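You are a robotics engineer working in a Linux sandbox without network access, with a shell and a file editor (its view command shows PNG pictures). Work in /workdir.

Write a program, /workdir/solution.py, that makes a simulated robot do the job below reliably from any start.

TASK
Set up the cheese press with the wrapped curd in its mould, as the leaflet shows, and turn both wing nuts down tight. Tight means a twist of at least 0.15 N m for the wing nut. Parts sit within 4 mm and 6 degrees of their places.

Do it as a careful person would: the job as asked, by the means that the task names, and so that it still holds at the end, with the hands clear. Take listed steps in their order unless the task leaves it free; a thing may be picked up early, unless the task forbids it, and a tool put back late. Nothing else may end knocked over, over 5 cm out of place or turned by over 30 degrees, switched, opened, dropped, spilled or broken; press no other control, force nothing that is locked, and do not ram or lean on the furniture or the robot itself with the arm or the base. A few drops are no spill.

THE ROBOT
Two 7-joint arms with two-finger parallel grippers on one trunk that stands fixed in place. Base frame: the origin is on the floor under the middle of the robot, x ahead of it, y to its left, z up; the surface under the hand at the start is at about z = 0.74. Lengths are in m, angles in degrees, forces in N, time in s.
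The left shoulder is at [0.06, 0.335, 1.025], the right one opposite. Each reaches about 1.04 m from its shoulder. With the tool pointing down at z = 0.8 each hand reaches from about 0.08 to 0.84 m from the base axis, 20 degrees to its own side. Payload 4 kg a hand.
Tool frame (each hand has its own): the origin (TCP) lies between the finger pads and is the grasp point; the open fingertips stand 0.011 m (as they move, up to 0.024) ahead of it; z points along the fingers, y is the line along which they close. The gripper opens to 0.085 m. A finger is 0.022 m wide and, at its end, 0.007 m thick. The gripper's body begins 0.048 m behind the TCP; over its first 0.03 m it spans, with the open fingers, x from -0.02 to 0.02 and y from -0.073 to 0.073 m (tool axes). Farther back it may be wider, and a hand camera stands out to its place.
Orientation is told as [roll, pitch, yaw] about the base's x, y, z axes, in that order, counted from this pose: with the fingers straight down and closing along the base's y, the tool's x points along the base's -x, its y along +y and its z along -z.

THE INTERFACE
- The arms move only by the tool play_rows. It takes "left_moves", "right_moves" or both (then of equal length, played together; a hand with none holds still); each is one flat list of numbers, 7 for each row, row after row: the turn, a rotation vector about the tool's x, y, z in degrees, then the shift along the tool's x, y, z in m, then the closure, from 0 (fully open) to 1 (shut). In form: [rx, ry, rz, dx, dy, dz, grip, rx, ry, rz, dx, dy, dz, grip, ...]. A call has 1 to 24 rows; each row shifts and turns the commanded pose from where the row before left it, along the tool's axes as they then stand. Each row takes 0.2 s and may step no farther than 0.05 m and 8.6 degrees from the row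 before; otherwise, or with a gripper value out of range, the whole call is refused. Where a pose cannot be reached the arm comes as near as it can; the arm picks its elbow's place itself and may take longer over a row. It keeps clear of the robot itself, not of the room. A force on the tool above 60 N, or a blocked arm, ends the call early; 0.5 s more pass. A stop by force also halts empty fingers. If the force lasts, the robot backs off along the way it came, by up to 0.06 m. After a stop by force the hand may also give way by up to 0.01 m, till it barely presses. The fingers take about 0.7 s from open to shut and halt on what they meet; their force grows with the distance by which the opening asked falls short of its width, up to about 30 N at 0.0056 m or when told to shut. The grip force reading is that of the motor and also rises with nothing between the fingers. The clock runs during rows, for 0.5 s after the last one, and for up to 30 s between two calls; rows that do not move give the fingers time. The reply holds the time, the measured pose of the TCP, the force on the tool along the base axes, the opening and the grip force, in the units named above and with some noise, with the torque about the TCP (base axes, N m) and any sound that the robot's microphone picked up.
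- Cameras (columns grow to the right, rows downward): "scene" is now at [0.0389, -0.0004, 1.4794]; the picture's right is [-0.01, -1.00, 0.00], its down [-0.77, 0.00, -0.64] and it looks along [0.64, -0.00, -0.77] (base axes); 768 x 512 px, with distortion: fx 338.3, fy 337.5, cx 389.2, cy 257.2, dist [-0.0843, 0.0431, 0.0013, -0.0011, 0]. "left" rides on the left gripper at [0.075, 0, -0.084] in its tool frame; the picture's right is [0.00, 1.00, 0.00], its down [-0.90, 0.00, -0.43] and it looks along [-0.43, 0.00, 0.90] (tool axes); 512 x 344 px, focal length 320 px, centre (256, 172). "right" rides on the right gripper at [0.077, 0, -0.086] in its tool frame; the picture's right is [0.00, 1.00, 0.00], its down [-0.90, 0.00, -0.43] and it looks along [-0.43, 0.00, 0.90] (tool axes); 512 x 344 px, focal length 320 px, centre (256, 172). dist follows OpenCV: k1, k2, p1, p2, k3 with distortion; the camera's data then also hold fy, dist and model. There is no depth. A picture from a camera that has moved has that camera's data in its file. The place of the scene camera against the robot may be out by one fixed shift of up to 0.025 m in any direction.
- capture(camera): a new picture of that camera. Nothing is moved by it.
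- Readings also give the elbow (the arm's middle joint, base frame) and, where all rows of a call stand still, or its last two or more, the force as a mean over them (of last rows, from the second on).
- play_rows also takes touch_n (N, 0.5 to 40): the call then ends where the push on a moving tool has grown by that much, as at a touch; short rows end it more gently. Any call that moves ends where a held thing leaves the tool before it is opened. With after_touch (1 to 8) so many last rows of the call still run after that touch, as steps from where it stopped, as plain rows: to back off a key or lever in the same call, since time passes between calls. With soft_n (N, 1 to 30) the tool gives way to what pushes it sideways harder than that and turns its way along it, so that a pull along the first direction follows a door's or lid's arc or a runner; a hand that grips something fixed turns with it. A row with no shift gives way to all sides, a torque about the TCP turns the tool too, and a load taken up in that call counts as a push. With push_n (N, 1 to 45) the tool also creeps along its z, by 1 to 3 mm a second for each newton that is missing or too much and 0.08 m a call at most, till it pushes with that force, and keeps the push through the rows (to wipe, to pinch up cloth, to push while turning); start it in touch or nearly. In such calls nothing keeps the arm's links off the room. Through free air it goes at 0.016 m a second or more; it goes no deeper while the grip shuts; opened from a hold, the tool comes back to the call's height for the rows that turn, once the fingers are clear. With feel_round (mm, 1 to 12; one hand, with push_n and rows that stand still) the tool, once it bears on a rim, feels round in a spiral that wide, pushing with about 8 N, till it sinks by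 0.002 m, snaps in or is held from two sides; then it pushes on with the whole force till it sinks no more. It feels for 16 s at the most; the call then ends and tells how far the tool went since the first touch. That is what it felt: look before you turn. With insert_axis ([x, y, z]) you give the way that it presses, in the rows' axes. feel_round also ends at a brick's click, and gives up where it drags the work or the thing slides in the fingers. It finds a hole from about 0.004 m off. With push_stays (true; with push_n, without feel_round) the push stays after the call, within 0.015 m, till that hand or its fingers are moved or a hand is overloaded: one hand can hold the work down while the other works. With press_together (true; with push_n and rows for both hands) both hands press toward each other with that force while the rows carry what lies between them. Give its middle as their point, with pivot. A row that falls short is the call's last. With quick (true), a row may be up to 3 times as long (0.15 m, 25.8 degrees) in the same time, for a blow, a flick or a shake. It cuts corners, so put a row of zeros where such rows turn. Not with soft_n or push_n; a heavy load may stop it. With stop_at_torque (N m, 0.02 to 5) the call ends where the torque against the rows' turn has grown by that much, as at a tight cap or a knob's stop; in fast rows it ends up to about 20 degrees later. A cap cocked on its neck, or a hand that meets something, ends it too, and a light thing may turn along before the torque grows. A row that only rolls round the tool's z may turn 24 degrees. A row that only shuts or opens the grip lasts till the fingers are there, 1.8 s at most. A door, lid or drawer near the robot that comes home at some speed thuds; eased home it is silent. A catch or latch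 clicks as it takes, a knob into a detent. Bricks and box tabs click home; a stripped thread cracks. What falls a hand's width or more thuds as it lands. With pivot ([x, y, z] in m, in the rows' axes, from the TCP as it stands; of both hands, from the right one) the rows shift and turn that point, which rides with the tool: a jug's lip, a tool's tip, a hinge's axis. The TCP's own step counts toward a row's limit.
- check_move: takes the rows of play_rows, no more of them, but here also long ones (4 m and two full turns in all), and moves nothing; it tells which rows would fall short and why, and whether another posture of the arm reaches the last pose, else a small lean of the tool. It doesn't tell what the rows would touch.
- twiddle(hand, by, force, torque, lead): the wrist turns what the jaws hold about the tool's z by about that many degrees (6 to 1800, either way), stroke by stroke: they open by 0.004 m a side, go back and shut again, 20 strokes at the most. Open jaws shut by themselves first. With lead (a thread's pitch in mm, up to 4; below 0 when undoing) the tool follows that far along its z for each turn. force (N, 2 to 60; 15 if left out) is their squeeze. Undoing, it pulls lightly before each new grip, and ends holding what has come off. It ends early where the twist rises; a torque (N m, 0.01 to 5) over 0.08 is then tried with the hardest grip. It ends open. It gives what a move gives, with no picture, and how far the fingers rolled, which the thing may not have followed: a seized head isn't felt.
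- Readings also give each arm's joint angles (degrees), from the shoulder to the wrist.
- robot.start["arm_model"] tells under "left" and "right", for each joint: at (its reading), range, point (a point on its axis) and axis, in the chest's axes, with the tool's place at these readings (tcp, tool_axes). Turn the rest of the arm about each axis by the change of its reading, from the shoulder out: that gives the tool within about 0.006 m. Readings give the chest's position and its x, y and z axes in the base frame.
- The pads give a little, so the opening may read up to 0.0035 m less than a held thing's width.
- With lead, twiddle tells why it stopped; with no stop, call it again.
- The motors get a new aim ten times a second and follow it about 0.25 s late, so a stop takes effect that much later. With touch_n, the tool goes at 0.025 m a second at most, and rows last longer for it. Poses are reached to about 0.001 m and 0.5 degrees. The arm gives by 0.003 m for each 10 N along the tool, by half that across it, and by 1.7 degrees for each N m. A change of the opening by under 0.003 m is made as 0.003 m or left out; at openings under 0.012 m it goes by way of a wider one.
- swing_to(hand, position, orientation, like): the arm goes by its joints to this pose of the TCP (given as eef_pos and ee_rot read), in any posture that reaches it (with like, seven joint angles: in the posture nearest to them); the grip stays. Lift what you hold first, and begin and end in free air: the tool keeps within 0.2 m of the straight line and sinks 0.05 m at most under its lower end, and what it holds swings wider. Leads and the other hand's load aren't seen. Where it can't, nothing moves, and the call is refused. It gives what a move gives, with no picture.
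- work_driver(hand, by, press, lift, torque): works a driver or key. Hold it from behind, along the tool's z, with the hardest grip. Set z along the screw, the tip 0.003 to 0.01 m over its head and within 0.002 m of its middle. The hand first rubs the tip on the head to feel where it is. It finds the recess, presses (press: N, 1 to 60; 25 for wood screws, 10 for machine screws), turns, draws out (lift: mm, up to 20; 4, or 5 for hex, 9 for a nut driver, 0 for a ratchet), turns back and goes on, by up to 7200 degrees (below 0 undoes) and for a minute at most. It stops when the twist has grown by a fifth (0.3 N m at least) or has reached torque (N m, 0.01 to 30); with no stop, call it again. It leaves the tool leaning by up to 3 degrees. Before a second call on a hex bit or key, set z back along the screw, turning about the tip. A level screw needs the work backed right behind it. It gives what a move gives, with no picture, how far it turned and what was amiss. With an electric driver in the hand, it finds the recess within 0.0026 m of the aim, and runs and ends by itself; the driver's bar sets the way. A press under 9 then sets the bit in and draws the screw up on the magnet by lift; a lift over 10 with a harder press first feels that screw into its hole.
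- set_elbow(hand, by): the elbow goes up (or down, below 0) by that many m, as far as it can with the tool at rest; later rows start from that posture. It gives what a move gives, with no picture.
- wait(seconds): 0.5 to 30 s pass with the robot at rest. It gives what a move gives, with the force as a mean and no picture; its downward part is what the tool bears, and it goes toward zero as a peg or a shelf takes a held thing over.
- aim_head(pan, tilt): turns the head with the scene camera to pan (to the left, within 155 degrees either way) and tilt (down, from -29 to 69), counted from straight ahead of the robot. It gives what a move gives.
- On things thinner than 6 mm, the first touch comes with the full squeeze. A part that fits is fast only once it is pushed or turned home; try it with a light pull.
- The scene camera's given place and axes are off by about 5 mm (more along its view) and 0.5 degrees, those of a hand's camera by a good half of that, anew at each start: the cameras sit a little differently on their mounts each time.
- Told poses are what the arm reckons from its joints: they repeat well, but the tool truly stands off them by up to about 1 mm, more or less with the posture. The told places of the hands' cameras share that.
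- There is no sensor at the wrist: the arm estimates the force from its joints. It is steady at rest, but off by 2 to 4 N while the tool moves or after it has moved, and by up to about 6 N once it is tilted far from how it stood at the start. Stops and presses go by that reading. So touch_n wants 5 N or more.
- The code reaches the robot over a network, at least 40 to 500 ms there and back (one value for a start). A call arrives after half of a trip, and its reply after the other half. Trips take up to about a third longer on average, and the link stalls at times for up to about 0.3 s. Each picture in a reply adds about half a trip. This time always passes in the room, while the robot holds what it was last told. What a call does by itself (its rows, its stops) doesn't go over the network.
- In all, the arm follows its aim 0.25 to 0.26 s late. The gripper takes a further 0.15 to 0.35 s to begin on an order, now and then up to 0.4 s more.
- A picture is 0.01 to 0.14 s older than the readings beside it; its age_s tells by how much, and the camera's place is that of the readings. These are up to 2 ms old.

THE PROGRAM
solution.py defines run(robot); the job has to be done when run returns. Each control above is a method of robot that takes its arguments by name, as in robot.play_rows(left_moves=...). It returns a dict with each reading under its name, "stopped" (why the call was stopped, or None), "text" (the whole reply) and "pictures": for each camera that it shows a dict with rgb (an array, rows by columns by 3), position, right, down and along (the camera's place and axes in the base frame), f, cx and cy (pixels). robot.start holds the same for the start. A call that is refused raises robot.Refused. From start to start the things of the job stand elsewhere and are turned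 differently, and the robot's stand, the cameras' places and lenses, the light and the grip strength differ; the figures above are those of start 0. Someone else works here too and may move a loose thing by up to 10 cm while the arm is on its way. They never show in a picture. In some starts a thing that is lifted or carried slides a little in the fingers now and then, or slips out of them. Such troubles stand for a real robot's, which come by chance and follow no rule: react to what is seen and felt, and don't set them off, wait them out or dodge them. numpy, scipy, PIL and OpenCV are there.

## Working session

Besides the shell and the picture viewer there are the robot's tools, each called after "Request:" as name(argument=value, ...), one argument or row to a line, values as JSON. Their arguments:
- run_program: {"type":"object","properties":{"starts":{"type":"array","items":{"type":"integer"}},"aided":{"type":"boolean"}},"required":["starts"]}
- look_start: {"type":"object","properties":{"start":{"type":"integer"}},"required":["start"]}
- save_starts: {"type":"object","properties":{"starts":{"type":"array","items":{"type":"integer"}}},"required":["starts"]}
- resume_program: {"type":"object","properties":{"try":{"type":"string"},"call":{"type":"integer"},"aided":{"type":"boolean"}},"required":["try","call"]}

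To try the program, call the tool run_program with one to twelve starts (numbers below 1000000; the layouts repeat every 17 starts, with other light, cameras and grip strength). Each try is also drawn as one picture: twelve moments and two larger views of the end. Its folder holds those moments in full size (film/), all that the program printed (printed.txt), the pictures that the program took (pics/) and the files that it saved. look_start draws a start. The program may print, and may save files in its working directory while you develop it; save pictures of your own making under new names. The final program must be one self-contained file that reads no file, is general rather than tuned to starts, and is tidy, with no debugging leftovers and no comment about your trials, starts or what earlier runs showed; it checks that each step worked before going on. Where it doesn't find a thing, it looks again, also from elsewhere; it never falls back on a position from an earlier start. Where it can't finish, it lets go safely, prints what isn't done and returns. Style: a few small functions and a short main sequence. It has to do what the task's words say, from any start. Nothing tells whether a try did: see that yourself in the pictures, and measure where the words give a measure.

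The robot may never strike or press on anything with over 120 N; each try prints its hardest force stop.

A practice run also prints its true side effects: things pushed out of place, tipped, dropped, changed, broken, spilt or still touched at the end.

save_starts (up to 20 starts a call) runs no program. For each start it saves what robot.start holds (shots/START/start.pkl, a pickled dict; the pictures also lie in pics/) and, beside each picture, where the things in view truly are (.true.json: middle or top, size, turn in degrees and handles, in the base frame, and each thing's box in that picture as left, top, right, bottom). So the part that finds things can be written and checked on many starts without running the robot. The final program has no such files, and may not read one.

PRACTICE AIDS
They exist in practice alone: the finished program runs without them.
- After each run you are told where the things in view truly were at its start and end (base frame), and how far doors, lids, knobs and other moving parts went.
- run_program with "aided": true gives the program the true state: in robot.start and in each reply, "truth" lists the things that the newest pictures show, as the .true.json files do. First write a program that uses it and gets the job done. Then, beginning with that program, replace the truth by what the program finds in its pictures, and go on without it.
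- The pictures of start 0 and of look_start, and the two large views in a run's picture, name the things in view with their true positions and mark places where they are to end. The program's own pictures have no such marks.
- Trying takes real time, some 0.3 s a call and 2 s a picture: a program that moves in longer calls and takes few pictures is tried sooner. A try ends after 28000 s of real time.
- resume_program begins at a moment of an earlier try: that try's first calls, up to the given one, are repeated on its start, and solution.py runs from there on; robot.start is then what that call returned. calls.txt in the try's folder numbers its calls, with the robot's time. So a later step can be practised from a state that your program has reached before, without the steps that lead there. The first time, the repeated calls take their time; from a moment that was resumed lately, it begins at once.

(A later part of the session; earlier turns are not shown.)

```bash
cd /workdir; ls; wc -l src/*; cat mk.sh
```

```text
data
dev
mk.sh
pics
runs
shots
solution.py
src
src_ctx3
start0
  261 src/a_geometry.py
   74 src/b_parts.py
  135 src/c_vision.py
  103 src/d_search.py
  132 src/e_arm.py
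  175 src/f_bench.py
   71 src/g_plan.py
  153 src/h_job.py
 1104 total
#!/bin/bash
# usage: mk.sh [final | experiment.py]
cd /workdir
cat src/[a-z]_*.py > solution.py
[ "$1" = final ] && exit 0
cat dev/tail.py $1 >> solution.py
python -m py_compile solution.py
```

```bash
cd /workdir; cat src/a_geometry.py src/b_parts.py
```

```text
"""Sets up the cheese press and turns both wing nuts down tight.

The parts are modelled as solids whose edges are fitted to the hand cameras' pictures. The press base is
first set down near the robot, where both hands can work from straight above; the parts then go on in the
leaflet's order. Lengths are in metres, angles in degrees.
"""
import copy
import functools
import itertools

import cv2
import numpy as np
from scipy.spatial.transform import Rotation

MM = 0.001
X, Y, Z = np.eye(3)
SIDES = (-1, 1)
DOWN = np.diag([-1.0, 1.0, -1.0])
OPEN = 85 * MM


class Trouble(Exception):
    """A step did not work."""


# ---------------------------------------------------------------- poses (4 x 4 matrices)

def length(v):
    return np.sqrt(np.einsum('...i,...i', v, v))


def unit(v):
    return v / (length(v)[..., None] + 1e-12)


def pose(position=(0, 0, 0), axes=np.eye(3)):
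    T = np.eye(4)
    T[:3, :3], T[:3, 3] = axes, position
    return T


def turn(vector):
    return pose(axes=Rotation.from_rotvec(np.asarray(vector, float), degrees=True).as_matrix())


def turn_of(T):
    return Rotation.from_matrix(T[:3, :3]).as_rotvec(degrees=True)


def inverse(T):
    return np.linalg.inv(T)


def apply(T, points):
    return np.asarray(points) @ T[:3, :3].T + T[:3, 3]


def moved(T, shift=(0, 0, 0), spin=(0, 0, 0)):
    """T shifted, and turned about its own origin, along the base's axes."""
    return pose(T[:3, 3] + shift, turn(spin)[:3, :3] @ T[:3, :3])


def swing_between(a, b):
    """The smallest rotation vector that takes direction a to direction b."""
    axis = np.cross(a, b)
    return unit(axis + 1e-9 * X) * np.degrees(np.arctan2(length(axis), a @ b))


def tilt(T):
    return length(swing_between(T[:3, 2], Z))


def lean(tool):
    return 180 - tilt(tool)


def raised(T, z):
    return moved(T, max(z - T[2, 3], 0) * Z)


def heading(v):
    return np.degrees(np.arctan2(v[1], v[0]))


def wrap(angle, period=360):
    return (angle + period / 2) % period - period / 2


def upright(T):
    return moved(T, spin=swing_between(T[:3, 2], Z))


def spun_like(goal, T, period):
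    """The goal, turned about its own axis by whole periods to come nearest to T."""
    angle = heading((inverse(goal) @ T)[:2, 0])
    return goal @ turn((angle - wrap(angle, period)) * Z)


def hand_down(position, yaw, pitch=0):
    """A tool pose that points down; its camera is on the robot's side at yaw 0 and leads the pitch."""
    return pose(position) @ turn(yaw * Z) @ pose(axes=DOWN) @ turn(pitch * Y)


# ---------------------------------------------------------------- solids

def line(a, b, step):
    """Points along a line, each with its direction."""
    n = int(length(b - a) / step) + 1
    return np.hstack([a + np.outer((np.arange(n) + 0.5) / n, b - a), np.tile(unit(b - a), (n, 1))])


class Tube:
    """An upright tube, sized in millimetres; without height it is a mere ring."""

    def __init__(self, inner, outer, low, high, x=0, y=0):
        self.inner, self.outer, self.low, self.high = MM * np.array([inner, outer, low, high], float)
        self.axis = MM * np.array([x, y, 0.0])

    @functools.cache
    def rings(self, step):
        found = []
        for radius, z in itertools.product({self.inner, self.outer} - {0}, {self.low, self.high}):
            a = np.linspace(0, 2 * np.pi, int(2 * np.pi * radius / step) + 4, endpoint=False)
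            out = np.stack([np.cos(a), np.sin(a), 0 * a], 1)
            found.append(np.hstack([self.axis + radius * out + z * Z, np.cross(Z, out)]))
        return np.vstack(found)

    def edges(self, step, eye):
        found, sight = [self.rings(step)], (eye - self.axis)[:2]
        if self.high > self.low and length(sight) > self.outer:
            for side in (-1, 1):
                a = np.arctan2(sight[1], sight[0]) + side * np.arccos(self.outer / length(sight))
                foot = self.axis + self.outer * np.array([np.cos(a), np.sin(a), 0])
                found.append(line(foot + self.low * Z, foot + self.high * Z, step))
        return np.vstack(found)

    def distance(self, points):
        r, z = length((points - self.axis)[:, :2]), points[:, 2]
        across = np.maximum(r - self.outer, self.inner - r if self.inner else -1)
        along = np.maximum(z - self.high, self.low - z)
        return np.minimum(np.maximum(across, along), 0) + np.hypot(np.maximum(across, 0), np.maximum(along, 0))

    def hides(self, points, eye, skin):
        p, d = points - self.axis, eye - points + 1e-9
        a, b = (d[:, :2] ** 2).sum(1), (p * d)[:, :2].sum(1)
        root = np.sqrt(np.maximum(b * b - a * ((p[:, :2] ** 2).sum(1) - (self.outer - skin) ** 2), 0))
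        faces = np.sort((np.array([[self.low + skin], [self.high - skin]]) - p[:, 2]) / d[:, 2], 0)
        enter = np.maximum(np.maximum((-b - root) / a, faces[0]), 0)
        leave = np.minimum(np.minimum((-b + root) / a, faces[1]), 1)
        widest = np.maximum(*(length((p + t[:, None] * d)[:, :2]) for t in (enter, leave)))
        return (enter < leave) & (widest > self.inner + skin) & (self.high > self.low)


class Prism:
    """A convex outline drawn out along a vector, sized in millimetres."""

    def __init__(self, outline, depth):
        near, depth = MM * np.array(outline, float), MM * np.array(depth, float)
        after = np.roll(near, 1, 0)
        self.lines = [*zip(near, after), *zip(near + depth, after + depth), *zip(near, near + depth)]
        normals = unit(np.vstack([np.cross(after - near, depth), depth, depth]))
        anchors = np.vstack([near, near[0], near[0] + depth])
        self.normals = normals * np.sign(((anchors - near.mean(0) - depth / 2) * normals).sum(1))[:, None]
        self.offsets, self.wires = (self.normals * anchors).sum(1), {}

    def edges(self, step, eye):
        if step not in self.wires:
            self.wires[step] = np.vstack([line(a, b, step) for a, b in self.lines])
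        return self.wires[step]

    def distance(self, points):
        return (points @ self.normals.T - self.offsets).max(1)

    def hides(self, points, eye, skin):
        rate = (eye - points) @ self.normals.T + 1e-12
        t = (self.offsets - skin - points @ self.normals.T) / rate
        return np.where(rate < 0, t, 0).max(1).clip(0) < np.where(rate > 0, t, 1).min(1).clip(max=1)


def box(x0, x1, y0, y1, z0, z1):
    return Prism([(x0, y0, z0), (x1, y0, z0), (x1, y1, z0), (x0, y1, z0)], (0, 0, z1 - z0))


class Body:
    """Solids at a pose."""

    def __init__(self, solids, step=2, T=np.eye(4)):
        self.solids, self.step, self.T = solids, step * MM, T
        self.wire = np.vstack([s.edges(2 * self.step, eye)[:, :3] for s in solids for eye in (X, Y)])
        self.middle = (self.wire.min(0) + self.wire.max(0)) / 2
        self.radius = length(self.wire - self.middle).max()

    @property
    def centre(self):
        return apply(self.T, self.middle)

    def points(self):
        return apply(self.T, self.wire)

    def at(self, T):
        twin = copy.copy(self)
        twin.T = T
        return twin

    def resting(self, T, floor):
        """The pose T, lowered or lifted till the body stands on the floor."""
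        return moved(T, (floor - apply(T, self.wire)[:, 2].min()) * Z)

    def distance(self, points):
        local = apply(inverse(self.T), points)
        return np.min([s.distance(local) for s in self.solids], 0)

    def gap(self, other):
        apart = length(self.centre - other.centre) - self.radius - other.radius
        if apart > 0.03:
            return apart
        return min(self.distance(other.points()).min(), other.distance(self.points()).min())

    def edges(self, eye):
        """Points and directions of all edges and of the outlines that an eye sees of the round sides."""
        found = np.vstack([s.edges(self.step, apply(inverse(self.T), eye)) for s in self.solids])
        return apply(self.T, found[:, :3]), found[:, 3:] @ self.T[:3, :3].T

    def hides(self, points, eye, skin):
        hidden = np.zeros(len(points), bool)
        sight = self.centre - eye
        near = sight @ sight - (unit(points - eye) @ sight) ** 2 < (self.radius + 0.003) ** 2
        if near.any():
            back = inverse(self.T)
            local, eye = apply(back, points[near]), apply(back, eye)
            hidden[near] = np.any([s.hides(local, eye, skin) for s in self.solids], 0)
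        return hidden


def fingertip(opening):
    """How far the fingertips stand ahead of the TCP."""
    return np.sqrt(0.0575 ** 2 - (opening / 2 - 0.0055) ** 2) - 0.033


def pads(opening):
    half, tip = opening / 2 / MM, fingertip(opening) / MM - 0.8
    outline = [(11, 37.3), (11, 3.7), (8.5, 0), (-8.5, 0), (-11, 3.7), (-11, 37.3)]
    return [Prism([(x, s * half, tip - z) for x, z in outline], (0, s * 6.4, 0)) for s in SIDES]


def links(opening):
    half, tip = opening / 2 / MM, fingertip(opening) / MM
    finger = [(half + 8, tip - 4), (half + 14, tip - 10), (half + 22, tip - 38), (half + 8, tip - 38)]
    knuckle = [(half + 9, tip - 40), (half + 27, tip - 40), (max(half + 31, 62), -60), (62, -95), (8, -95)]
    return [Prism([(-x, s * y, z) for y, z in outline], (2 * x, 0, 0))
            for s in SIDES for outline, x in ((finger, 7.5), (knuckle, 19))]


@functools.cache
def gripper(opening):
    """The fingers with the palm, the wrist and the camera."""
    rest = [Tube(0, 40, -140, -63), Tube(0, 50, -340, -140), box(30, 100, -28, 28, -130, -70),
            box(30, 85, -50, 50, -200, -135)]
    return Body(pads(opening) + links(opening) + rest, 3)


# ---------------------------------------------------------------- the parts, each with its origin under its foot

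ROD_X = 78 * MM
WING = [(7, 1), (17.8, 8.3), (19.7, 20.8), (14, 22.7), (7, 14.5)]
SOLIDS = {
    'board': [box(-310, 310, -130, 130, 0, 9), *(box(s * 55, s * 67, -111, -59, 9, 19) for s in SIDES)],
    'base': [box(-104.4, 104.4, -64.2, 64.2, 3, 26), *(Tube(0, 3.5, 26, 164.4, s * 78) for s in SIDES),
             *(Tube(0, 1.9, 26, 34, s * 41.5, t * 41.5) for s in SIDES for t in SIDES),
             *(Tube(0, 1, 0, 3, s * 85, t * 45) for s in SIDES for t in SIDES)],
    'bar': [box(-97.8, 97.8, -15.8, 15.8, 0, 18.2), *(Tube(0, 4.4, 18.2, 18.2, s * 78) for s in SIDES)],
    'dish': [Tube(0, 51.4, 0, 3.5), Tube(51, 54, 0, 18), Tube(0, 24, 3.5, 9.5)],
    'mould': [Tube(26, 29.5, 0, 66)],
    'block': [Tube(8.8, 19.8, 0, 34)],
    'curd': [Tube(0, 21.6, 0, 40.3), Tube(0, 24, 4, 31)],
    'follower': [Tube(0, 22, 0, 2), Tube(0, 25, 2, 14), Tube(0, 7.6, 14, 38), Tube(0, 6.3, 38, 40.3)],
    'nut': [Tube(4, 8.5, 0, 16), *(Prism([(s * x, -1.5, z) for x, z in WING], (0, 3, 0)) for s in SIDES)],
}
ROUND = ('dish', 'mould', 'block', 'curd', 'follower')

# Log red / green and log green / blue against the table's wood, and their spreads.
HUES = {
    'board': [(-0.06, -0.05), (0.06, 0.12)], 'base': [(0.11, 0.05), (0.08, 0.25)],
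    'bar': [(0.06, -0.05), (0.08, 0.2)], 'dish': [(-0.18, -0.24), (0.08, 0.1)],
    'mould': [(-0.19, -0.26), (0.08, 0.1)], 'block': [(-0.6, -0.05), (0.2, 0.2)],
    'curd': [(-0.15, -0.1), (0.06, 0.09)], 'follower': [(-0.04, 0.02), (0.06, 0.1)],
    'nut': [(0.08, 1.4), (0.15, 0.6)],
}

# The tilts at which a loose part can come to rest, the likeliest first.
RESTS = {'board': [0], 'base': [0], 'bar': [0], 'dish': [0, 180], 'mould': [0, 90], 'block': [0, 90],
         'curd': [0, 90], 'follower': [0, 90, 125], 'nut': [90, 0, 135, 180, 45]}

# The height of a part's foot over the base's: seated, where it is let go, and where it begins to enter its place.
HEIGHTS = {'dish': (26, 26, 34), 'mould': (30, 30, 44), 'curd': (36, 78, 96), 'follower': (76, 76, 96),
           'block': (90, 90, 116), 'bar': (124, 124, 164), 'nut': (142, 149, 164)}


class Grip:
    """A way to hold a part: where the pads sit, the part's width there and the openings to use, in millimetres."""

    def __init__(self, point, yaws, width, wide, squeeze, loose, roll=0, spins=range(0, 360, 15)):
        self.width, self.wide, self.squeeze, self.loose = MM * np.array([width, wide, squeeze, loose])
        self.frames = [hand_down(MM * np.array(point), yaw) @ turn(roll * X) for yaw in yaws]
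        self.spins = [turn(spin * Z) for spin in spins]

    def tools(self):
        """Yields tool poses in the part's frame, each with a cost for how little of the pads bears."""
        for frame, pitch, short in itertools.product(self.frames, sorted(range(-180, 180, 15), key=abs), (0, 3, 6)):
            yield 4 * short, frame @ turn(pitch * Y) @ pose(((8 - short) * MM - fingertip(self.width)) * Z)


# The first grip puts a part in its place; any of them will do to shift it or stand it up.
HALF_TURNS = (0, 180)
NUT_ROLLS = (0, 9, -9, 18, -18, 180, 189, 171, 198, 162)
GRIPS = {
    'base': [Grip((78, 0, 130), (90, -90), width=8, wide=40, squeeze=0, loose=30, spins=HALF_TURNS)],
    'bar': [Grip((-17, 0, 10), [0], width=32, wide=52, squeeze=0, loose=45, spins=HALF_TURNS)],
    'dish': [Grip((52.5, 0, 14), (90, -90), width=4, wide=20, squeeze=0, loose=20)],
    'mould': [Grip((0, 0, 49), [0], width=59, wide=80, squeeze=54, loose=70)],
    'block': [Grip((0, 0, 24), [0], width=39.5, wide=62, squeeze=34, loose=50)],
    'curd': [Grip((0, 0, 31), [0], width=46, wide=72, squeeze=45.5, loose=56)],
    'follower': [Grip((0, 0, 32), [0], width=16, wide=40, squeeze=0, loose=24)],
    'nut': [Grip((0, 0, 12), [0], width=18, wide=30, squeeze=0, loose=30, spins=HALF_TURNS),
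            Grip((0, 0, 21), [90], width=39, wide=52, squeeze=30, loose=54, spins=NUT_ROLLS),
            Grip((0, 0, 9.5), (0, 180), width=19, wide=34, squeeze=0, loose=34, roll=90, spins=NUT_ROLLS)],
}


class Part(Body):
    def __init__(self, kind):
        super().__init__(SOLIDS[kind], {'board': 6, 'base': 3, 'nut': 1}.get(kind, 2))
        self.kind, self.period, self.offset = kind, 1 if kind in ROUND else 180, 0
```

```bash
cd /workdir; cat src/c_vision.py src/d_search.py
```

```text
# ---------------------------------------------------------------- seeing

def slopes(image):
    return [cv2.Sobel(image, -1, *order, scale=1 / 8) for order in ((1, 0), (0, 1))]


class View:
    """A hand camera's picture, ready for fitting."""

    def __init__(self, picture, arm):
        self.arm, self.f, self.middle = arm, picture['f'], np.array([picture['cx'], picture['cy']]) - 0.5
        self.told = pose(picture['position'], np.transpose([picture[k] for k in ('right', 'down', 'along')]))
        self.pads, self.links = Body(pads(arm.width), 2, arm.T), Body(links(arm.width), 10, arm.T)
        red, green, blue = cv2.split(cv2.GaussianBlur(np.float32(picture['rgb']), (0, 0), 0.8) + 6)
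        self.level = (red + green) / 2
        self.image = cv2.merge([self.level, 2 * (red - green), 2 * (green - blue)])
        self.slopes = slopes(self.image)
        self.faint = 0.01 + np.median(np.hypot(*map(length, self.slopes)) / self.level)
        self.hue = np.log(cv2.merge([red / green, green / blue]))
        self.hue -= np.median(self.hue[self.level > 0.5 * np.median(self.level)], 0)

    @property
    def T(self):
        return self.told @ self.arm.lens

    def project(self, points):
        local = apply(inverse(self.T), points)
        return self.middle + self.f * local[..., :2] / np.maximum(local[..., 2:], 0.01)

    def ground(self, pixels, z):
        """Where the pixels' rays meet a level."""
        rays = np.c_[(pixels - self.middle) / self.f, np.ones(len(pixels))] @ self.T[:3, :3].T
        return self.T[:3, 3] + rays * (z - self.T[2, 3]) / rays[:, 2:]

    def shows(self, points, bodies=()):
        """Which of the points lie in the picture with nothing in front of them."""
        eye = self.T[:3, 3]
        seen = (np.abs(self.project(points) - self.middle) < self.middle - 3).all(1)
        for body in {self.pads, self.links, *bodies}:
            seen[seen] = ~body.hides(points[seen], eye, (0.15 if body in bodies else -0.8) * MM)
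        return seen

    def read(self, image, pixels):
        return cv2.remap(image, np.float32(pixels), None, cv2.INTER_CUBIC, borderMode=cv2.BORDER_REPLICATE)

    def edge_marks(self, body, others, offsets):
        """Looks across each visible edge point of the body for edges in the picture.

        Returns the points, how each moves its edge in the picture, and the edges found at the offsets."""
        points, directions = body.edges(self.T[:3, 3])
        seen = self.shows(points, [body, *others])
        points, directions = points[seen], directions[seen]
        pixels = self.project(points)
        along = self.project(points + 1e-4 * directions) - pixels
        across = unit(along)[:, ::-1] * (1, -1)
        rates = np.stack([((self.project(points + 1e-4 * e) - pixels) * across).sum(1) for e in (X, Y, Z)], 1) / 1e-4
        keep = length(along) > 0.35e-4 * length(rates)
        points, pixels, across, rates = points[keep], pixels[keep], across[keep], rates[keep]
        if not keep.any():
            return points, rates, np.zeros((0, len(offsets)), np.float32)
        pixels = pixels[:, None] + offsets[:, None] * across[:, None]
        dx, dy, level = (self.read(image, pixels) for image in (*self.slopes, self.level))
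        nx, ny = np.float32(across.T[:, :, None, None])
        rise, slant = length(dx * nx + dy * ny), length(dx * ny - dy * nx)
        peak = np.pad((rise[:, 1:-1] > rise[:, :-2]) & (rise[:, 1:-1] >= rise[:, 2:]), ((0, 0), (1, 1)))
        strength = (np.maximum(rise - 1.5 * slant, 0) / level) ** 2
        return points, rates, peak * strength / (strength + self.faint ** 2)


def freedom(shift, spin, axes=np.eye(3)):
    """The motions a fit may make: columns of one standard deviation, from millimetres and degrees."""
    spread = np.r_[MM * np.broadcast_to(shift, 3), np.broadcast_to(spin, 3)]
    return (np.kron(np.eye(2), axes) * spread)[:, spread > 0]


def twist_rates(points, rates, origin):
    return np.hstack([rates, np.radians(np.cross(points - origin, rates))])


def best_motion(rates, marks, offsets, start, scale, blur, search):
    """The motion that lays the model's edges on the marks: a random search, then weighted least squares."""
    motion = np.zeros(rates.shape[1])
    if search:
        table = cv2.GaussianBlur(marks, (0, 1), 2 * blur) * 5 * blur
        table = np.minimum(table, 1)
        random, rows = np.random.default_rng(0), np.arange(len(rates))[::1 + len(rates) // 400]
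        for spread in scale * np.array([1, 0.4, 0.15]):
            trials = motion + spread * random.normal(size=(1200, len(motion))) * (np.arange(1200) > 0)[:, None]
            cells = np.rint(2 * (trials @ rates[rows].T - offsets[0])).astype(int).clip(0, len(offsets) - 1)
            motion = trials[np.argmax(table[rows, cells].mean(1) - 0.004 * ((trials + start) ** 2).sum(1))]
    for width in blur * np.linspace(1.2, 0.8, 8):
        pull = marks * np.exp(-0.5 * ((offsets - (rates @ motion)[:, None]) / width) ** 2)
        weight = 0.2 / blur ** 2 * pull.sum(1) / (pull.sum(1) + 0.3)
        wanted = pull @ offsets / (pull.sum(1) + 1e-9)
        motion = np.linalg.solve(rates.T * weight @ rates + np.eye(len(motion)), rates.T @ (weight * wanted) - start)
    return motion


def fit(bodies, views, motions, scene=(), arms=()):
    """Moves the bodies as one till their edges match the views, and adjusts the cameras of the arms named."""
    lens_motions, lead = freedom([3, 3, 6], 0.4), [*bodies, views[0].pads][0]
    total = np.zeros(motions.shape[1] + 6 * len(arms))
    targets = [*itertools.product(views, bodies), *((view, view.pads) for view in views if view.arm in arms)]
    stray = np.abs(motions[:3]).max(initial=3 * MM * len(arms)) + np.radians(motions[3:].max(initial=0)) * lead.radius
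    reach = stray * max(view.f / length(view.T[:3, 3] - lead.centre) for view in views)
    for scale in (1, 0.4, 0.15, 0.05):
        count = int(4 * reach * scale + 8)
        offsets = np.arange(-count, count + 1, dtype=np.float32) / 2
        rates, marks, centre = [], [], lead.centre
        for view, target in targets:
            points, rate, mark = view.edge_marks(target, scene, offsets)
            own = twist_rates(points, rate, centre) @ motions * (target in bodies)
            lens = -twist_rates(points, rate, view.T[:3, 3]) @ np.kron(np.eye(2), view.T[:3, :3]) @ lens_motions
            rates.append(np.hstack([own] + [lens * (arm is view.arm) for arm in arms]))
            marks.append(mark)
        rates, marks = np.vstack(rates), np.vstack(marks)
        if len(marks) < 20:
            return 0.0
        motion = best_motion(rates, marks, offsets, total, scale, max(0.9, reach * scale / 8), scale > 0.1)
        total += motion
        twist = motions @ motion[:motions.shape[1]]
        for body in bodies:
            body.T = pose(centre + twist[:3]) @ turn(twist[3:]) @ pose(-centre) @ body.T
        for arm, change in zip(arms, motion[motions.shape[1]:].reshape(-1, 6) @ lens_motions.T):
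            arm.lens = arm.lens @ pose(change[:3]) @ turn(change[3:])
    return match(targets, scene)


def match(targets, scene):
    """The share of the visible edges that is borne out, over pairs of a view and a body."""
    offsets = np.arange(-4, 5, dtype=np.float32) / 2
    marks = np.vstack([view.edge_marks(body, scene, offsets)[2] for view, body in targets])
    return float((marks * np.exp(-0.5 * (offsets / 1.2) ** 2)).max(1).sum() / (len(marks) + 10))


# ---------------------------------------------------------------- finding

CELL = 1.5 * MM


def flat_maps(views, corners, z, others=()):
    """Edges (as doubled angles) and hues that the views agree on over a level grid, where nothing hides it."""
    x, y = (np.arange(a, b, CELL) for a, b in np.transpose(corners))
    total = np.zeros((len(y), len(x), 5), np.float32)
    coarse = np.stack(np.meshgrid(x[2::4], y[2::4], z - 6 * MM), -1)[:, :, 0]
    for view in views:
        pixels = view.middle + [(a, b) for a in (-50, 50) for b in (-50, 50)]
        cells = (view.ground(pixels, z)[:, :2] - (x[0], y[0])) / CELL
        warp = cv2.getPerspectiveTransform(np.float32(pixels), np.float32(cells))
        image, hue = (cv2.warpPerspective(layer, warp, (len(x), len(y))) for layer in (view.image, view.hue))
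        seen = np.float32(view.shows(coarse.reshape(-1, 3), others)).reshape(coarse.shape[:2])
        weight = cv2.erode(seen, np.ones((3, 3))) * unit(view.T[:3, 3] - coarse)[..., 2] ** 4
        weight = cv2.resize(np.float32(weight), (len(x), len(y)))
        dx, dy = slopes(image)
        xx, yy, xy = (np.einsum('ijk,ijk->ij', a, b) for a, b in ((dx, dx), (dy, dy), (dx, dy)))
        scale = weight / (xx + yy + (2.5 * view.faint * image[..., 0]) ** 2 + 1e-6)
        total += cv2.merge([(yy - xx) * scale, -2 * xy * scale, hue[..., 0] * weight, hue[..., 1] * weight, weight])
    total /= total[..., 4:] + 0.01
    return total[..., :2], total[..., 2:4]


def top_edges(body):
    """The edges that a body shows from above at the height where most of them lie, as complex numbers."""
    eye = body.centre + 2 * Z
    points, directions = body.edges(eye)
    seen = ~body.hides(points, eye, 0.15 * MM) & (np.abs(directions[:, 2]) < 0.7)
    height = np.sort(points[seen, 2])[seen.sum() // 2]
    seen &= np.abs(points[:, 2] - height) < 0.007
    return points[seen, :2] @ [1, 1j], unit(directions[seen, :2]) @ [1, 1j], height


def scan(kind, rest, floor, views, corners, others):
    """Yields likely poses of a part that rests with this tilt on a floor, each with its score and the
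    share of its face that has the part's colour."""
    body = Body(SOLIDS[kind], 1)
    body.T = body.resting(turn(rest * X), floor)
    period = 360 if rest % 180 else 1 if kind in ROUND else 180
    places, directions, height = top_edges(body)
    edges, hues = flat_maps(views, corners, height, others)
    tint = np.exp(-0.5 * (((hues - HUES[kind][0]) / HUES[kind][1]) ** 2).sum(2), dtype=np.float32)
    half = int(np.abs(places).max() / CELL) + 2
    best = np.zeros((*tint.shape, 3))
    for yaw in np.arange(0, period, np.degrees(7 * MM / body.radius)):
        spin = np.exp(1j * np.radians(yaw))
        cells = half + np.int32(np.rint(np.c_[(places * spin).real, (places * spin).imag] / CELL))
        outline = np.zeros((2 * half + 1,) * 2, np.complex64)
        np.add.at(outline, (cells[:, 1], cells[:, 0]), (directions * spin) ** 2 / len(places))
        face = cv2.fillConvexPoly(np.zeros(outline.shape), cv2.convexHull(cells), 1)
        along, diagonal, share = (cv2.filter2D(layer, -1, stencil, borderType=cv2.BORDER_CONSTANT) for layer, stencil in (
            (edges[..., 0], outline.real), (edges[..., 1], outline.imag), (tint, face / face.sum())))
        score = (along + diagonal) * (0.05 + share)
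        better = score > best[..., 0]
        best[better] = np.c_[score[better], share[better], np.full(better.sum(), yaw)]
    score, share, yaw = cv2.split(best)
    for i, j in zip(*np.nonzero((score == cv2.dilate(score, np.ones((15, 15)))) & (score > 0.2 * score.max()))):
        yield score[i, j], share[i, j], pose([*(corners[0] + CELL * np.array([j, i])), 0]) @ turn(yaw[i, j] * Z) @ body.T




def overlap(part, other):
    twins = part.solids is other.solids and length(part.centre - other.centre) < 0.025
    return twins or np.mean(other.distance(part.points() + 6 * MM * Z) < -MM) > 0.2


def refine(part, views, scene):
    """Fits a part whose pose is roughly known, taking it as upright where it nearly is; returns the match."""
    for reach in (4, 2):
        quality = fit([part], views, freedom(reach, np.degrees(reach * MM / part.radius)), scene)
    free = part.T
    if tilt(free) < 6:
        part.T = upright(free)
        level = fit([part], views, freedom(2, (0, 0, np.degrees(MM / part.radius))), scene)
        if level > quality - 0.03:
            return level
    part.T = free
    return quality


def search(part, floors, views, corners, scene, enough=0.45):
    """Puts the part where it matches the views best, clear of the rest of the scene; returns the match."""
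    best, others = (0, part.T), [body for body in scene if body is not part]
    for rest in RESTS[part.kind]:
        likely = [found for floor in floors if best[0] < enough
                  for found in scan(part.kind, rest, floor, views, corners, others)]
        tried = []
        for score, share, part.T in sorted(likely, key=lambda found: -found[0])[:30]:
            if best[0] > enough or len(tried) == 5 or tried and score < 0.4 * tried[0]:
                break
            if not any(overlap(part, other) for other in others):
                tried.append(score)
                quality = refine(part, views, scene) * min(1, 0.6 + 2 * share) - 0.03 * (rest != RESTS[part.kind][0])
                if quality > best[0] and not any(overlap(part, other) for other in others):
                    best = (quality, part.T)
    quality, part.T = best
    return quality
```

```bash
cd /workdir; cat src/e_arm.py src/f_bench.py
```

```text
# ---------------------------------------------------------------- the arms

EASY_POSTURE = np.array([0, 45, -40, 90, 35, 60, 0.0])
JOINT_LIMITS = np.array([(-160, 160), (5, 115), (-160, 160), (15, 140), (-160, 160), (15, 110), (-150, 150)])


class Arm:
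    """An arm with its gripper, its camera and the part that it holds."""

    def __init__(self, robot, side):
        self.robot, self.side, self.name = robot, side, 'left' if side > 0 else 'right'
        model = robot.start['arm_model'][self.name]
        chest = pose(robot.start['chest position'], np.transpose(robot.start['chest axes']))
        self.zero, self.pivots = np.array(model['at']), apply(chest, model['point'])
        self.axes = unit(np.array(model['axis']) @ chest[:3, :3].T)
        self.tool = chest @ pose(model['tcp'], np.transpose(model['tool_axes']))
        self.lens, self.opening, self.load, self.hold = np.eye(4), OPEN, None, None
        self.note(robot.start)

    def note(self, reply):
        """Takes the readings from a reply; returns why its call was stopped, if it was."""
        position, angles, self.width, self.joints = (
            reply[f'{self.name}_{key}'] for key in ('eef_pos', 'ee_rot', 'gripper_width', 'joint angles'))
        self.T = pose(position, Rotation.from_euler('xyz', angles, degrees=True).as_matrix() @ DOWN)
        if self.load:
            self.load.T = self.T @ self.hold
        return reply['stopped']

    def chain(self, joints):
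        """The joints' points and axes, and the tool's pose."""
        T, points, axes = np.eye(4), [], []
        spins = Rotation.from_rotvec(self.axes * (joints - self.zero)[:, None], degrees=True).as_matrix()
        for pivot, axis, spin in zip(self.pivots, self.axes, spins):
            points.append(apply(T, pivot))
            axes.append(T[:3, :3] @ axis)
            T = T @ pose(pivot - spin @ pivot, spin)
        return np.array(points), np.array(axes), T @ self.tool

    def posture(self, T):
        """Joint angles for a tool pose with the elbow up and out, and by how much they miss it."""
        joints = EASY_POSTURE.copy()
        for _ in range(20):
            points, axes, tool = self.chain(joints)
            miss = np.r_[T[:3, 3] - tool[:3, 3], 0.3 * np.radians(swing_between(tool[:3, 2], T[:3, 2]))]
            if length(miss) < MM:
                break
            rates = np.hstack([np.cross(axes, tool[:3, 3] - points), 0.3 * axes]) * (np.arange(7) != 2)[:, None]
            change = np.degrees(np.linalg.solve(rates @ rates.T + 1e-4 * np.eye(7), rates @ miss))
            joints += change * min(1, 25 / np.abs(change).max())
        joints[6] = wrap(joints[6] + self.side * turn_of(inverse(tool) @ T)[2])
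        return joints, length(miss)

    def strain(self, T):
        """A cost for coming near the joints' limits."""
        joints, miss = self.posture(T)
        spare = np.minimum(joints - JOINT_LIMITS[:, 0], JOINT_LIMITS[:, 1] - joints)
        return np.inf if miss > MM or spare.min() < 0 else np.maximum(20 - spare, 0).sum()

    def wound(self, T=None):
        """How far the wrist is rolled clockwise from the middle of its range, now or at a pose."""
        return self.side * (self.joints if T is None else self.posture(T)[0])[6]

    def route(self, start, end, stride):
        """Poses along a straight way, rolling the way round that the wrist's range allows."""
        shift, swing = end[:3, 3] - start[:3, 3], swing_between(start[:3, 2], end[:3, 2])
        roll = turn_of(inverse(moved(start, spin=swing)) @ end)[2]
        if length(shift) > 0.05 or np.hypot(roll, length(swing)) > 5:
            roll += 360 * round((self.wound(end) - self.wound() - roll) / 360)
        count = int(max(length(shift) / stride, np.hypot(length(swing), roll) / 8)) + 1
        return [moved(start, k * shift, k * swing) @ turn(k * roll * Z) for k in np.linspace(0, 1, count + 1)]

    def moves(self, poses):
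        steps = [inverse(a) @ b for a, b in zip(poses, poses[1:])]
        rows = [[*turn_of(step), *step[:3, 3], 1 - self.opening / OPEN] for step in steps]
        return {f'{self.name}_moves': np.ravel(rows).tolist()}

    def play(self, poses, **options):
        """Moves through the poses; returns why it stopped early, if it did."""
        for first in range(0, len(poses) - 1, 24):
            stopped = self.note(self.robot.play_rows(**self.moves(poses[first:first + 25]), **options))
            if stopped:
                return stopped

    def go(self, T, within=2 * MM):
        """Moves straight to a pose through free air."""
        for _ in range(3):
            miss = inverse(self.T) @ T
            if length(miss[:3, 3]) + 0.08 * np.radians(length(turn_of(miss))) < within:
                return
            poses = self.route(self.T, T, 0.03)
            if len(poses) > 3 and 'fall short' in self.robot.check_move(**self.moves(thinned(poses)))['text']:
                raise Trouble('a pose is out of reach')
            if stopped := self.play(poses):
                raise Trouble(stopped)
        if length(self.T[:3, 3] - T[:3, 3]) > 4 * MM:
            raise Trouble('the hand did not arrive')

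    def lower(self, T, touch=6):
        """Creeps to a pose or till the hand meets something; returns how far above the pose it ends."""
        while True:
            start = self.T[2, 3]
            stopped = self.play(self.route(self.T, T, 3 * MM), touch_n=touch)
            above, progress = self.T[2, 3] - T[2, 3], start - self.T[2, 3]
            if not stopped or above < 4 * MM or progress < 2.5 * MM:
                return above

    def twist(self, angle, lead=0.0, **options):
        """Rolls the hand clockwise and advances it by a thread's lead for each turn."""
        angles = np.linspace(0, angle, int(abs(angle) / 8.4) + 2)
        return self.play([self.T @ pose(a / 360 * lead * Z) @ turn(a * Z) for a in angles], **options)

    def jaw(self, opening):
        if opening != self.opening:
            self.opening = opening
            self.play([self.T, self.T])

    def swing(self, T):
        """Goes to a pose by the joints, into the easy posture."""
        angles = Rotation.from_matrix(T[:3, :3] @ DOWN).as_euler('xyz', degrees=True)
        self.note(self.robot.swing_to(hand=self.name, position=T[:3, 3].tolist(), orientation=angles.tolist(),
                                      like=self.posture(T)[0].tolist()))

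    def look(self):
        self.note(self.robot.wait(seconds=0.5))
        return View(self.robot.capture(camera=self.name)['pictures'][self.name], self)


def thinned(poses):
    """No more of the poses than one call takes."""
    return [poses[round(i)] for i in np.linspace(0, len(poses) - 1, min(len(poses), 25))]


# ---------------------------------------------------------------- the work bench

TABLE_Z = 0.74
TABLE_CORNERS = np.array([(0.2, -0.6), (0.9, 0.6)])
CAMERA, CAMERA_AXIS = np.array([0.076, 0, -0.085]), np.array([-0.43, 0, 0.9])
SEEN = 0.38

# Where the hand must not go, from the board, and how far that may lie back: the table, the leaflet behind the
# board, and what stands beyond its ends.
FENCES = [(box(-800, 800, -400, 500, -50, 0), 0 * Z),
          (Prism([(-350, 145, 0), (-350, 225, 280), (-350, 500, 280), (-350, 500, 0)], (700, 0, 0)), 0.05 * Y),
          (box(400, 800, -200, 500, 0, 110), 0.12 * X), (box(-800, -490, -400, 500, 0, 400), -0.03 * X)]


def cheapest(options, surcharge, budget=np.inf):
    """The best of (cost, option) pairs once a surcharge that is slow to work out is added, with its total."""
    choice = None
    for cost, option in sorted(options, key=lambda pair: pair[0]):
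        if cost >= budget:
            break
        cost += surcharge(option)
        if cost < budget:
            budget, choice = cost, option
    return budget, choice


class Bench:
    """What is known of the board, the parts and the press so far, and the arm that is at work."""

    def __init__(self, robot):
        self.arms = {side: Arm(robot, side) for side in SIDES}
        self.arm, self.board = self.arms[1], Part('board')
        self.fences = {Body([solid], 30): give for solid, give in FENCES}
        self.parts = [Part(kind) for kind in ('base', 'dish', 'mould', 'curd', 'follower', 'block', 'bar', 'nut', 'nut')]
        self.scene, self.base, self.press, self.overview = [self.board, *self.fences, *self.parts], self.parts[0], [], []
        self.chance = np.random.default_rng(0)

    def seat(self, part, height):
        """The pose in which a part is centred on its place in the press, at a height over the base's foot."""
        T = self.base.T @ pose([part.offset, 0, height])
        for support in self.press:
            if part.kind in ROUND and support.kind in ('dish', 'mould', 'follower') and support is not part:
                T[:2, 3] = support.T[:2, 3]
        return T

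    # Moving about

    def room(self, T, opening, spare=None):
        """The least gap from the hand at T, and from its load, to everything else."""
        arm = self.arm
        moving = [gripper(opening).at(T)] + ([arm.load.at(T @ arm.hold)] if arm.load else [])
        return min(a.gap(b) for a in moving for b in self.scene if b not in (spare, arm.load))

    def travel(self, T):
        """Goes up, across and down to a pose, no higher than it takes to clear what stands in the way."""
        arm = self.arm
        for z in np.arange(min(arm.T[2, 3], T[2, 3]), 1.2, 0.01):
            way = arm.route(raised(arm.T, z), raised(T, z), 0.015)
            if all(self.room(step, arm.opening) > 0.012 for step in way):
                break
        else:
            raise Trouble('the way is blocked')
        for stop in (way[0], way[-1], T):
            arm.go(stop)

    def park(self):
        arm = self.arm
        self.travel(hand_down((0.52, 0.4 * arm.side, 1.03), 180))
        arm.jaw(OPEN)

    def use(self, side):
        """Changes to the arm on that side, and has it take its own measure of the press."""
        if self.arm.side != side:
            self.park()
            self.arm = self.arms[side]
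            if self.press:
                self.check_press()

    # Looking

    def survey(self):
        """Looks over the table with both hands' cameras and finds the loose parts."""
        self.overview = []
        for side in (self.arm.side, -self.arm.side):
            self.arm, views = self.arms[side], []
            for y, pitch in ((0.34, 7), (0.34, 25), (0.17, 25), (0.17, 7), (0, 7), (0, 25)):
                self.travel(hand_down((0.52, side * y, 1.32), 180, pitch) @ pose(0.31 * Z))
                self.arm.jaw(OPEN)
                views.append(self.arm.look())
            fit([], views, freedom(0, 0), arms=[self.arm])
            self.overview += views
            self.park()
        self.find_all()
        if self.press:
            self.check_press()

    def find_all(self):
        board = self.board
        if search(board, [TABLE_Z], self.overview, TABLE_CORNERS, []) < 0.3:
            raise Trouble('the parts board was not found')
        fit([board], self.overview, freedom(2, (0, 0, 0.3)), arms=list(self.arms.values()))
        board.T = board.resting(spun_like(upright(board.T), turn(-90 * Z), 180), TABLE_Z)
        for fence, give in self.fences.items():
            fence.T = board.T @ pose(give)
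        loose = sorted((part for part in self.parts if part not in self.press), key=lambda part: -part.radius)
        for part in loose:
            part.T = np.eye(4)
        for part in loose:
            search(part, TABLE_Z + MM * np.array([4, 19]), self.overview, TABLE_CORNERS, self.scene)
        for fence, give in self.fences.items():
            for share in np.linspace(0, 1, 11):
                fence.T = board.T @ pose(share * give)
                if min(fence.gap(part) for part in self.parts) > 0.005:
                    break

    def look_at(self, body, yaws):
        """Close pictures of a body's place, with the hand turned to each of the yaws."""
        arm, views = self.arm, []
        outward = unit(np.cross(body.centre - arm.pivots[1], Z))
        for yaw in sorted(yaws, reverse=arm.wound() < 0):
            options = []
            for slant, back in itertools.product((0, 15, -15, 30, -30, 45), (0, 0.04, 0.08)):
                T = turn(slant * outward) @ hand_down((0, 0, 0), arm.side * yaw)
                eye = CAMERA + (0.15 + 0.9 * body.radius + back) * CAMERA_AXIS
                options.append((abs(slant) + 500 * back, pose(body.centre) @ T @ pose(-eye)))
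            _, T = cheapest(options, lambda T: arm.strain(T) if self.room(T, OPEN) > 0.02 else np.inf)
            if T is not None:
                self.travel(T)
                arm.jaw(OPEN)
                views.append(arm.look())
        if not views:
            raise Trouble(f'the {body.kind} is out of sight')
        return views

    def locate(self, part):
        """Measures a loose part from close by, following it where it has been moved."""
        floors = {TABLE_Z + MM * z for z in (0, 9, 19, 28, *HEIGHTS.get(part.kind, ())[:2])}
        for _ in range(3):
            aim = part.centre
            views = self.look_at(part, np.array([30, 120, 210]) + self.chance.uniform(-10, 10))
            if not any(search(part, floors, views, [aim[:2] - reach, aim[:2] + reach], self.scene, 0.75) > SEEN
                       for reach in (part.radius + 0.02, part.radius + 0.12)):
                break
            if length(part.centre - aim) < 0.03:
                fit([self.board], views, freedom((2, 2, 0), (0, 0, 0.2)), self.scene)
                return
        raise Trouble(f'the {part.kind} was not found')

    def check_press(self):
        """Measures the press from all round, and with it the camera."""
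        for _ in range(2):
            before, views = self.base.T, self.look_at(self.base, (10, 85, 160, 235))
            if fit(self.press, views, freedom((5, 5, 2), (0, 0, 2)), self.scene) > 0.45:
                fit([self.base], views, freedom(2, (0, 0, 0.5)), self.scene, [self.arm])
                for part in self.press[1:]:
                    last = part.T
                    if fit([part], views, freedom(1.5, 1), self.scene) < SEEN:
                        part.T = last
                return views
            before = self.base.T
            self.locate(self.base)
            self.base.T = spun_like(self.base.T, before, 180)
            for part in self.press[1:]:
                part.T = self.base.T @ inverse(before) @ part.T
        raise Trouble('the press was not found')

    def check_hold(self, view):
        """Measures how the load lies in the fingers."""
        arm = self.arm
        quality = fit([arm.load], [view], freedom((3, 1, 3), (2, 5, 2), arm.T[:3, :3]), self.scene)
        if quality < 0.3:
            raise Trouble(f'the {arm.load.kind} has slipped')
        arm.hold = inverse(arm.T) @ arm.load.T
```

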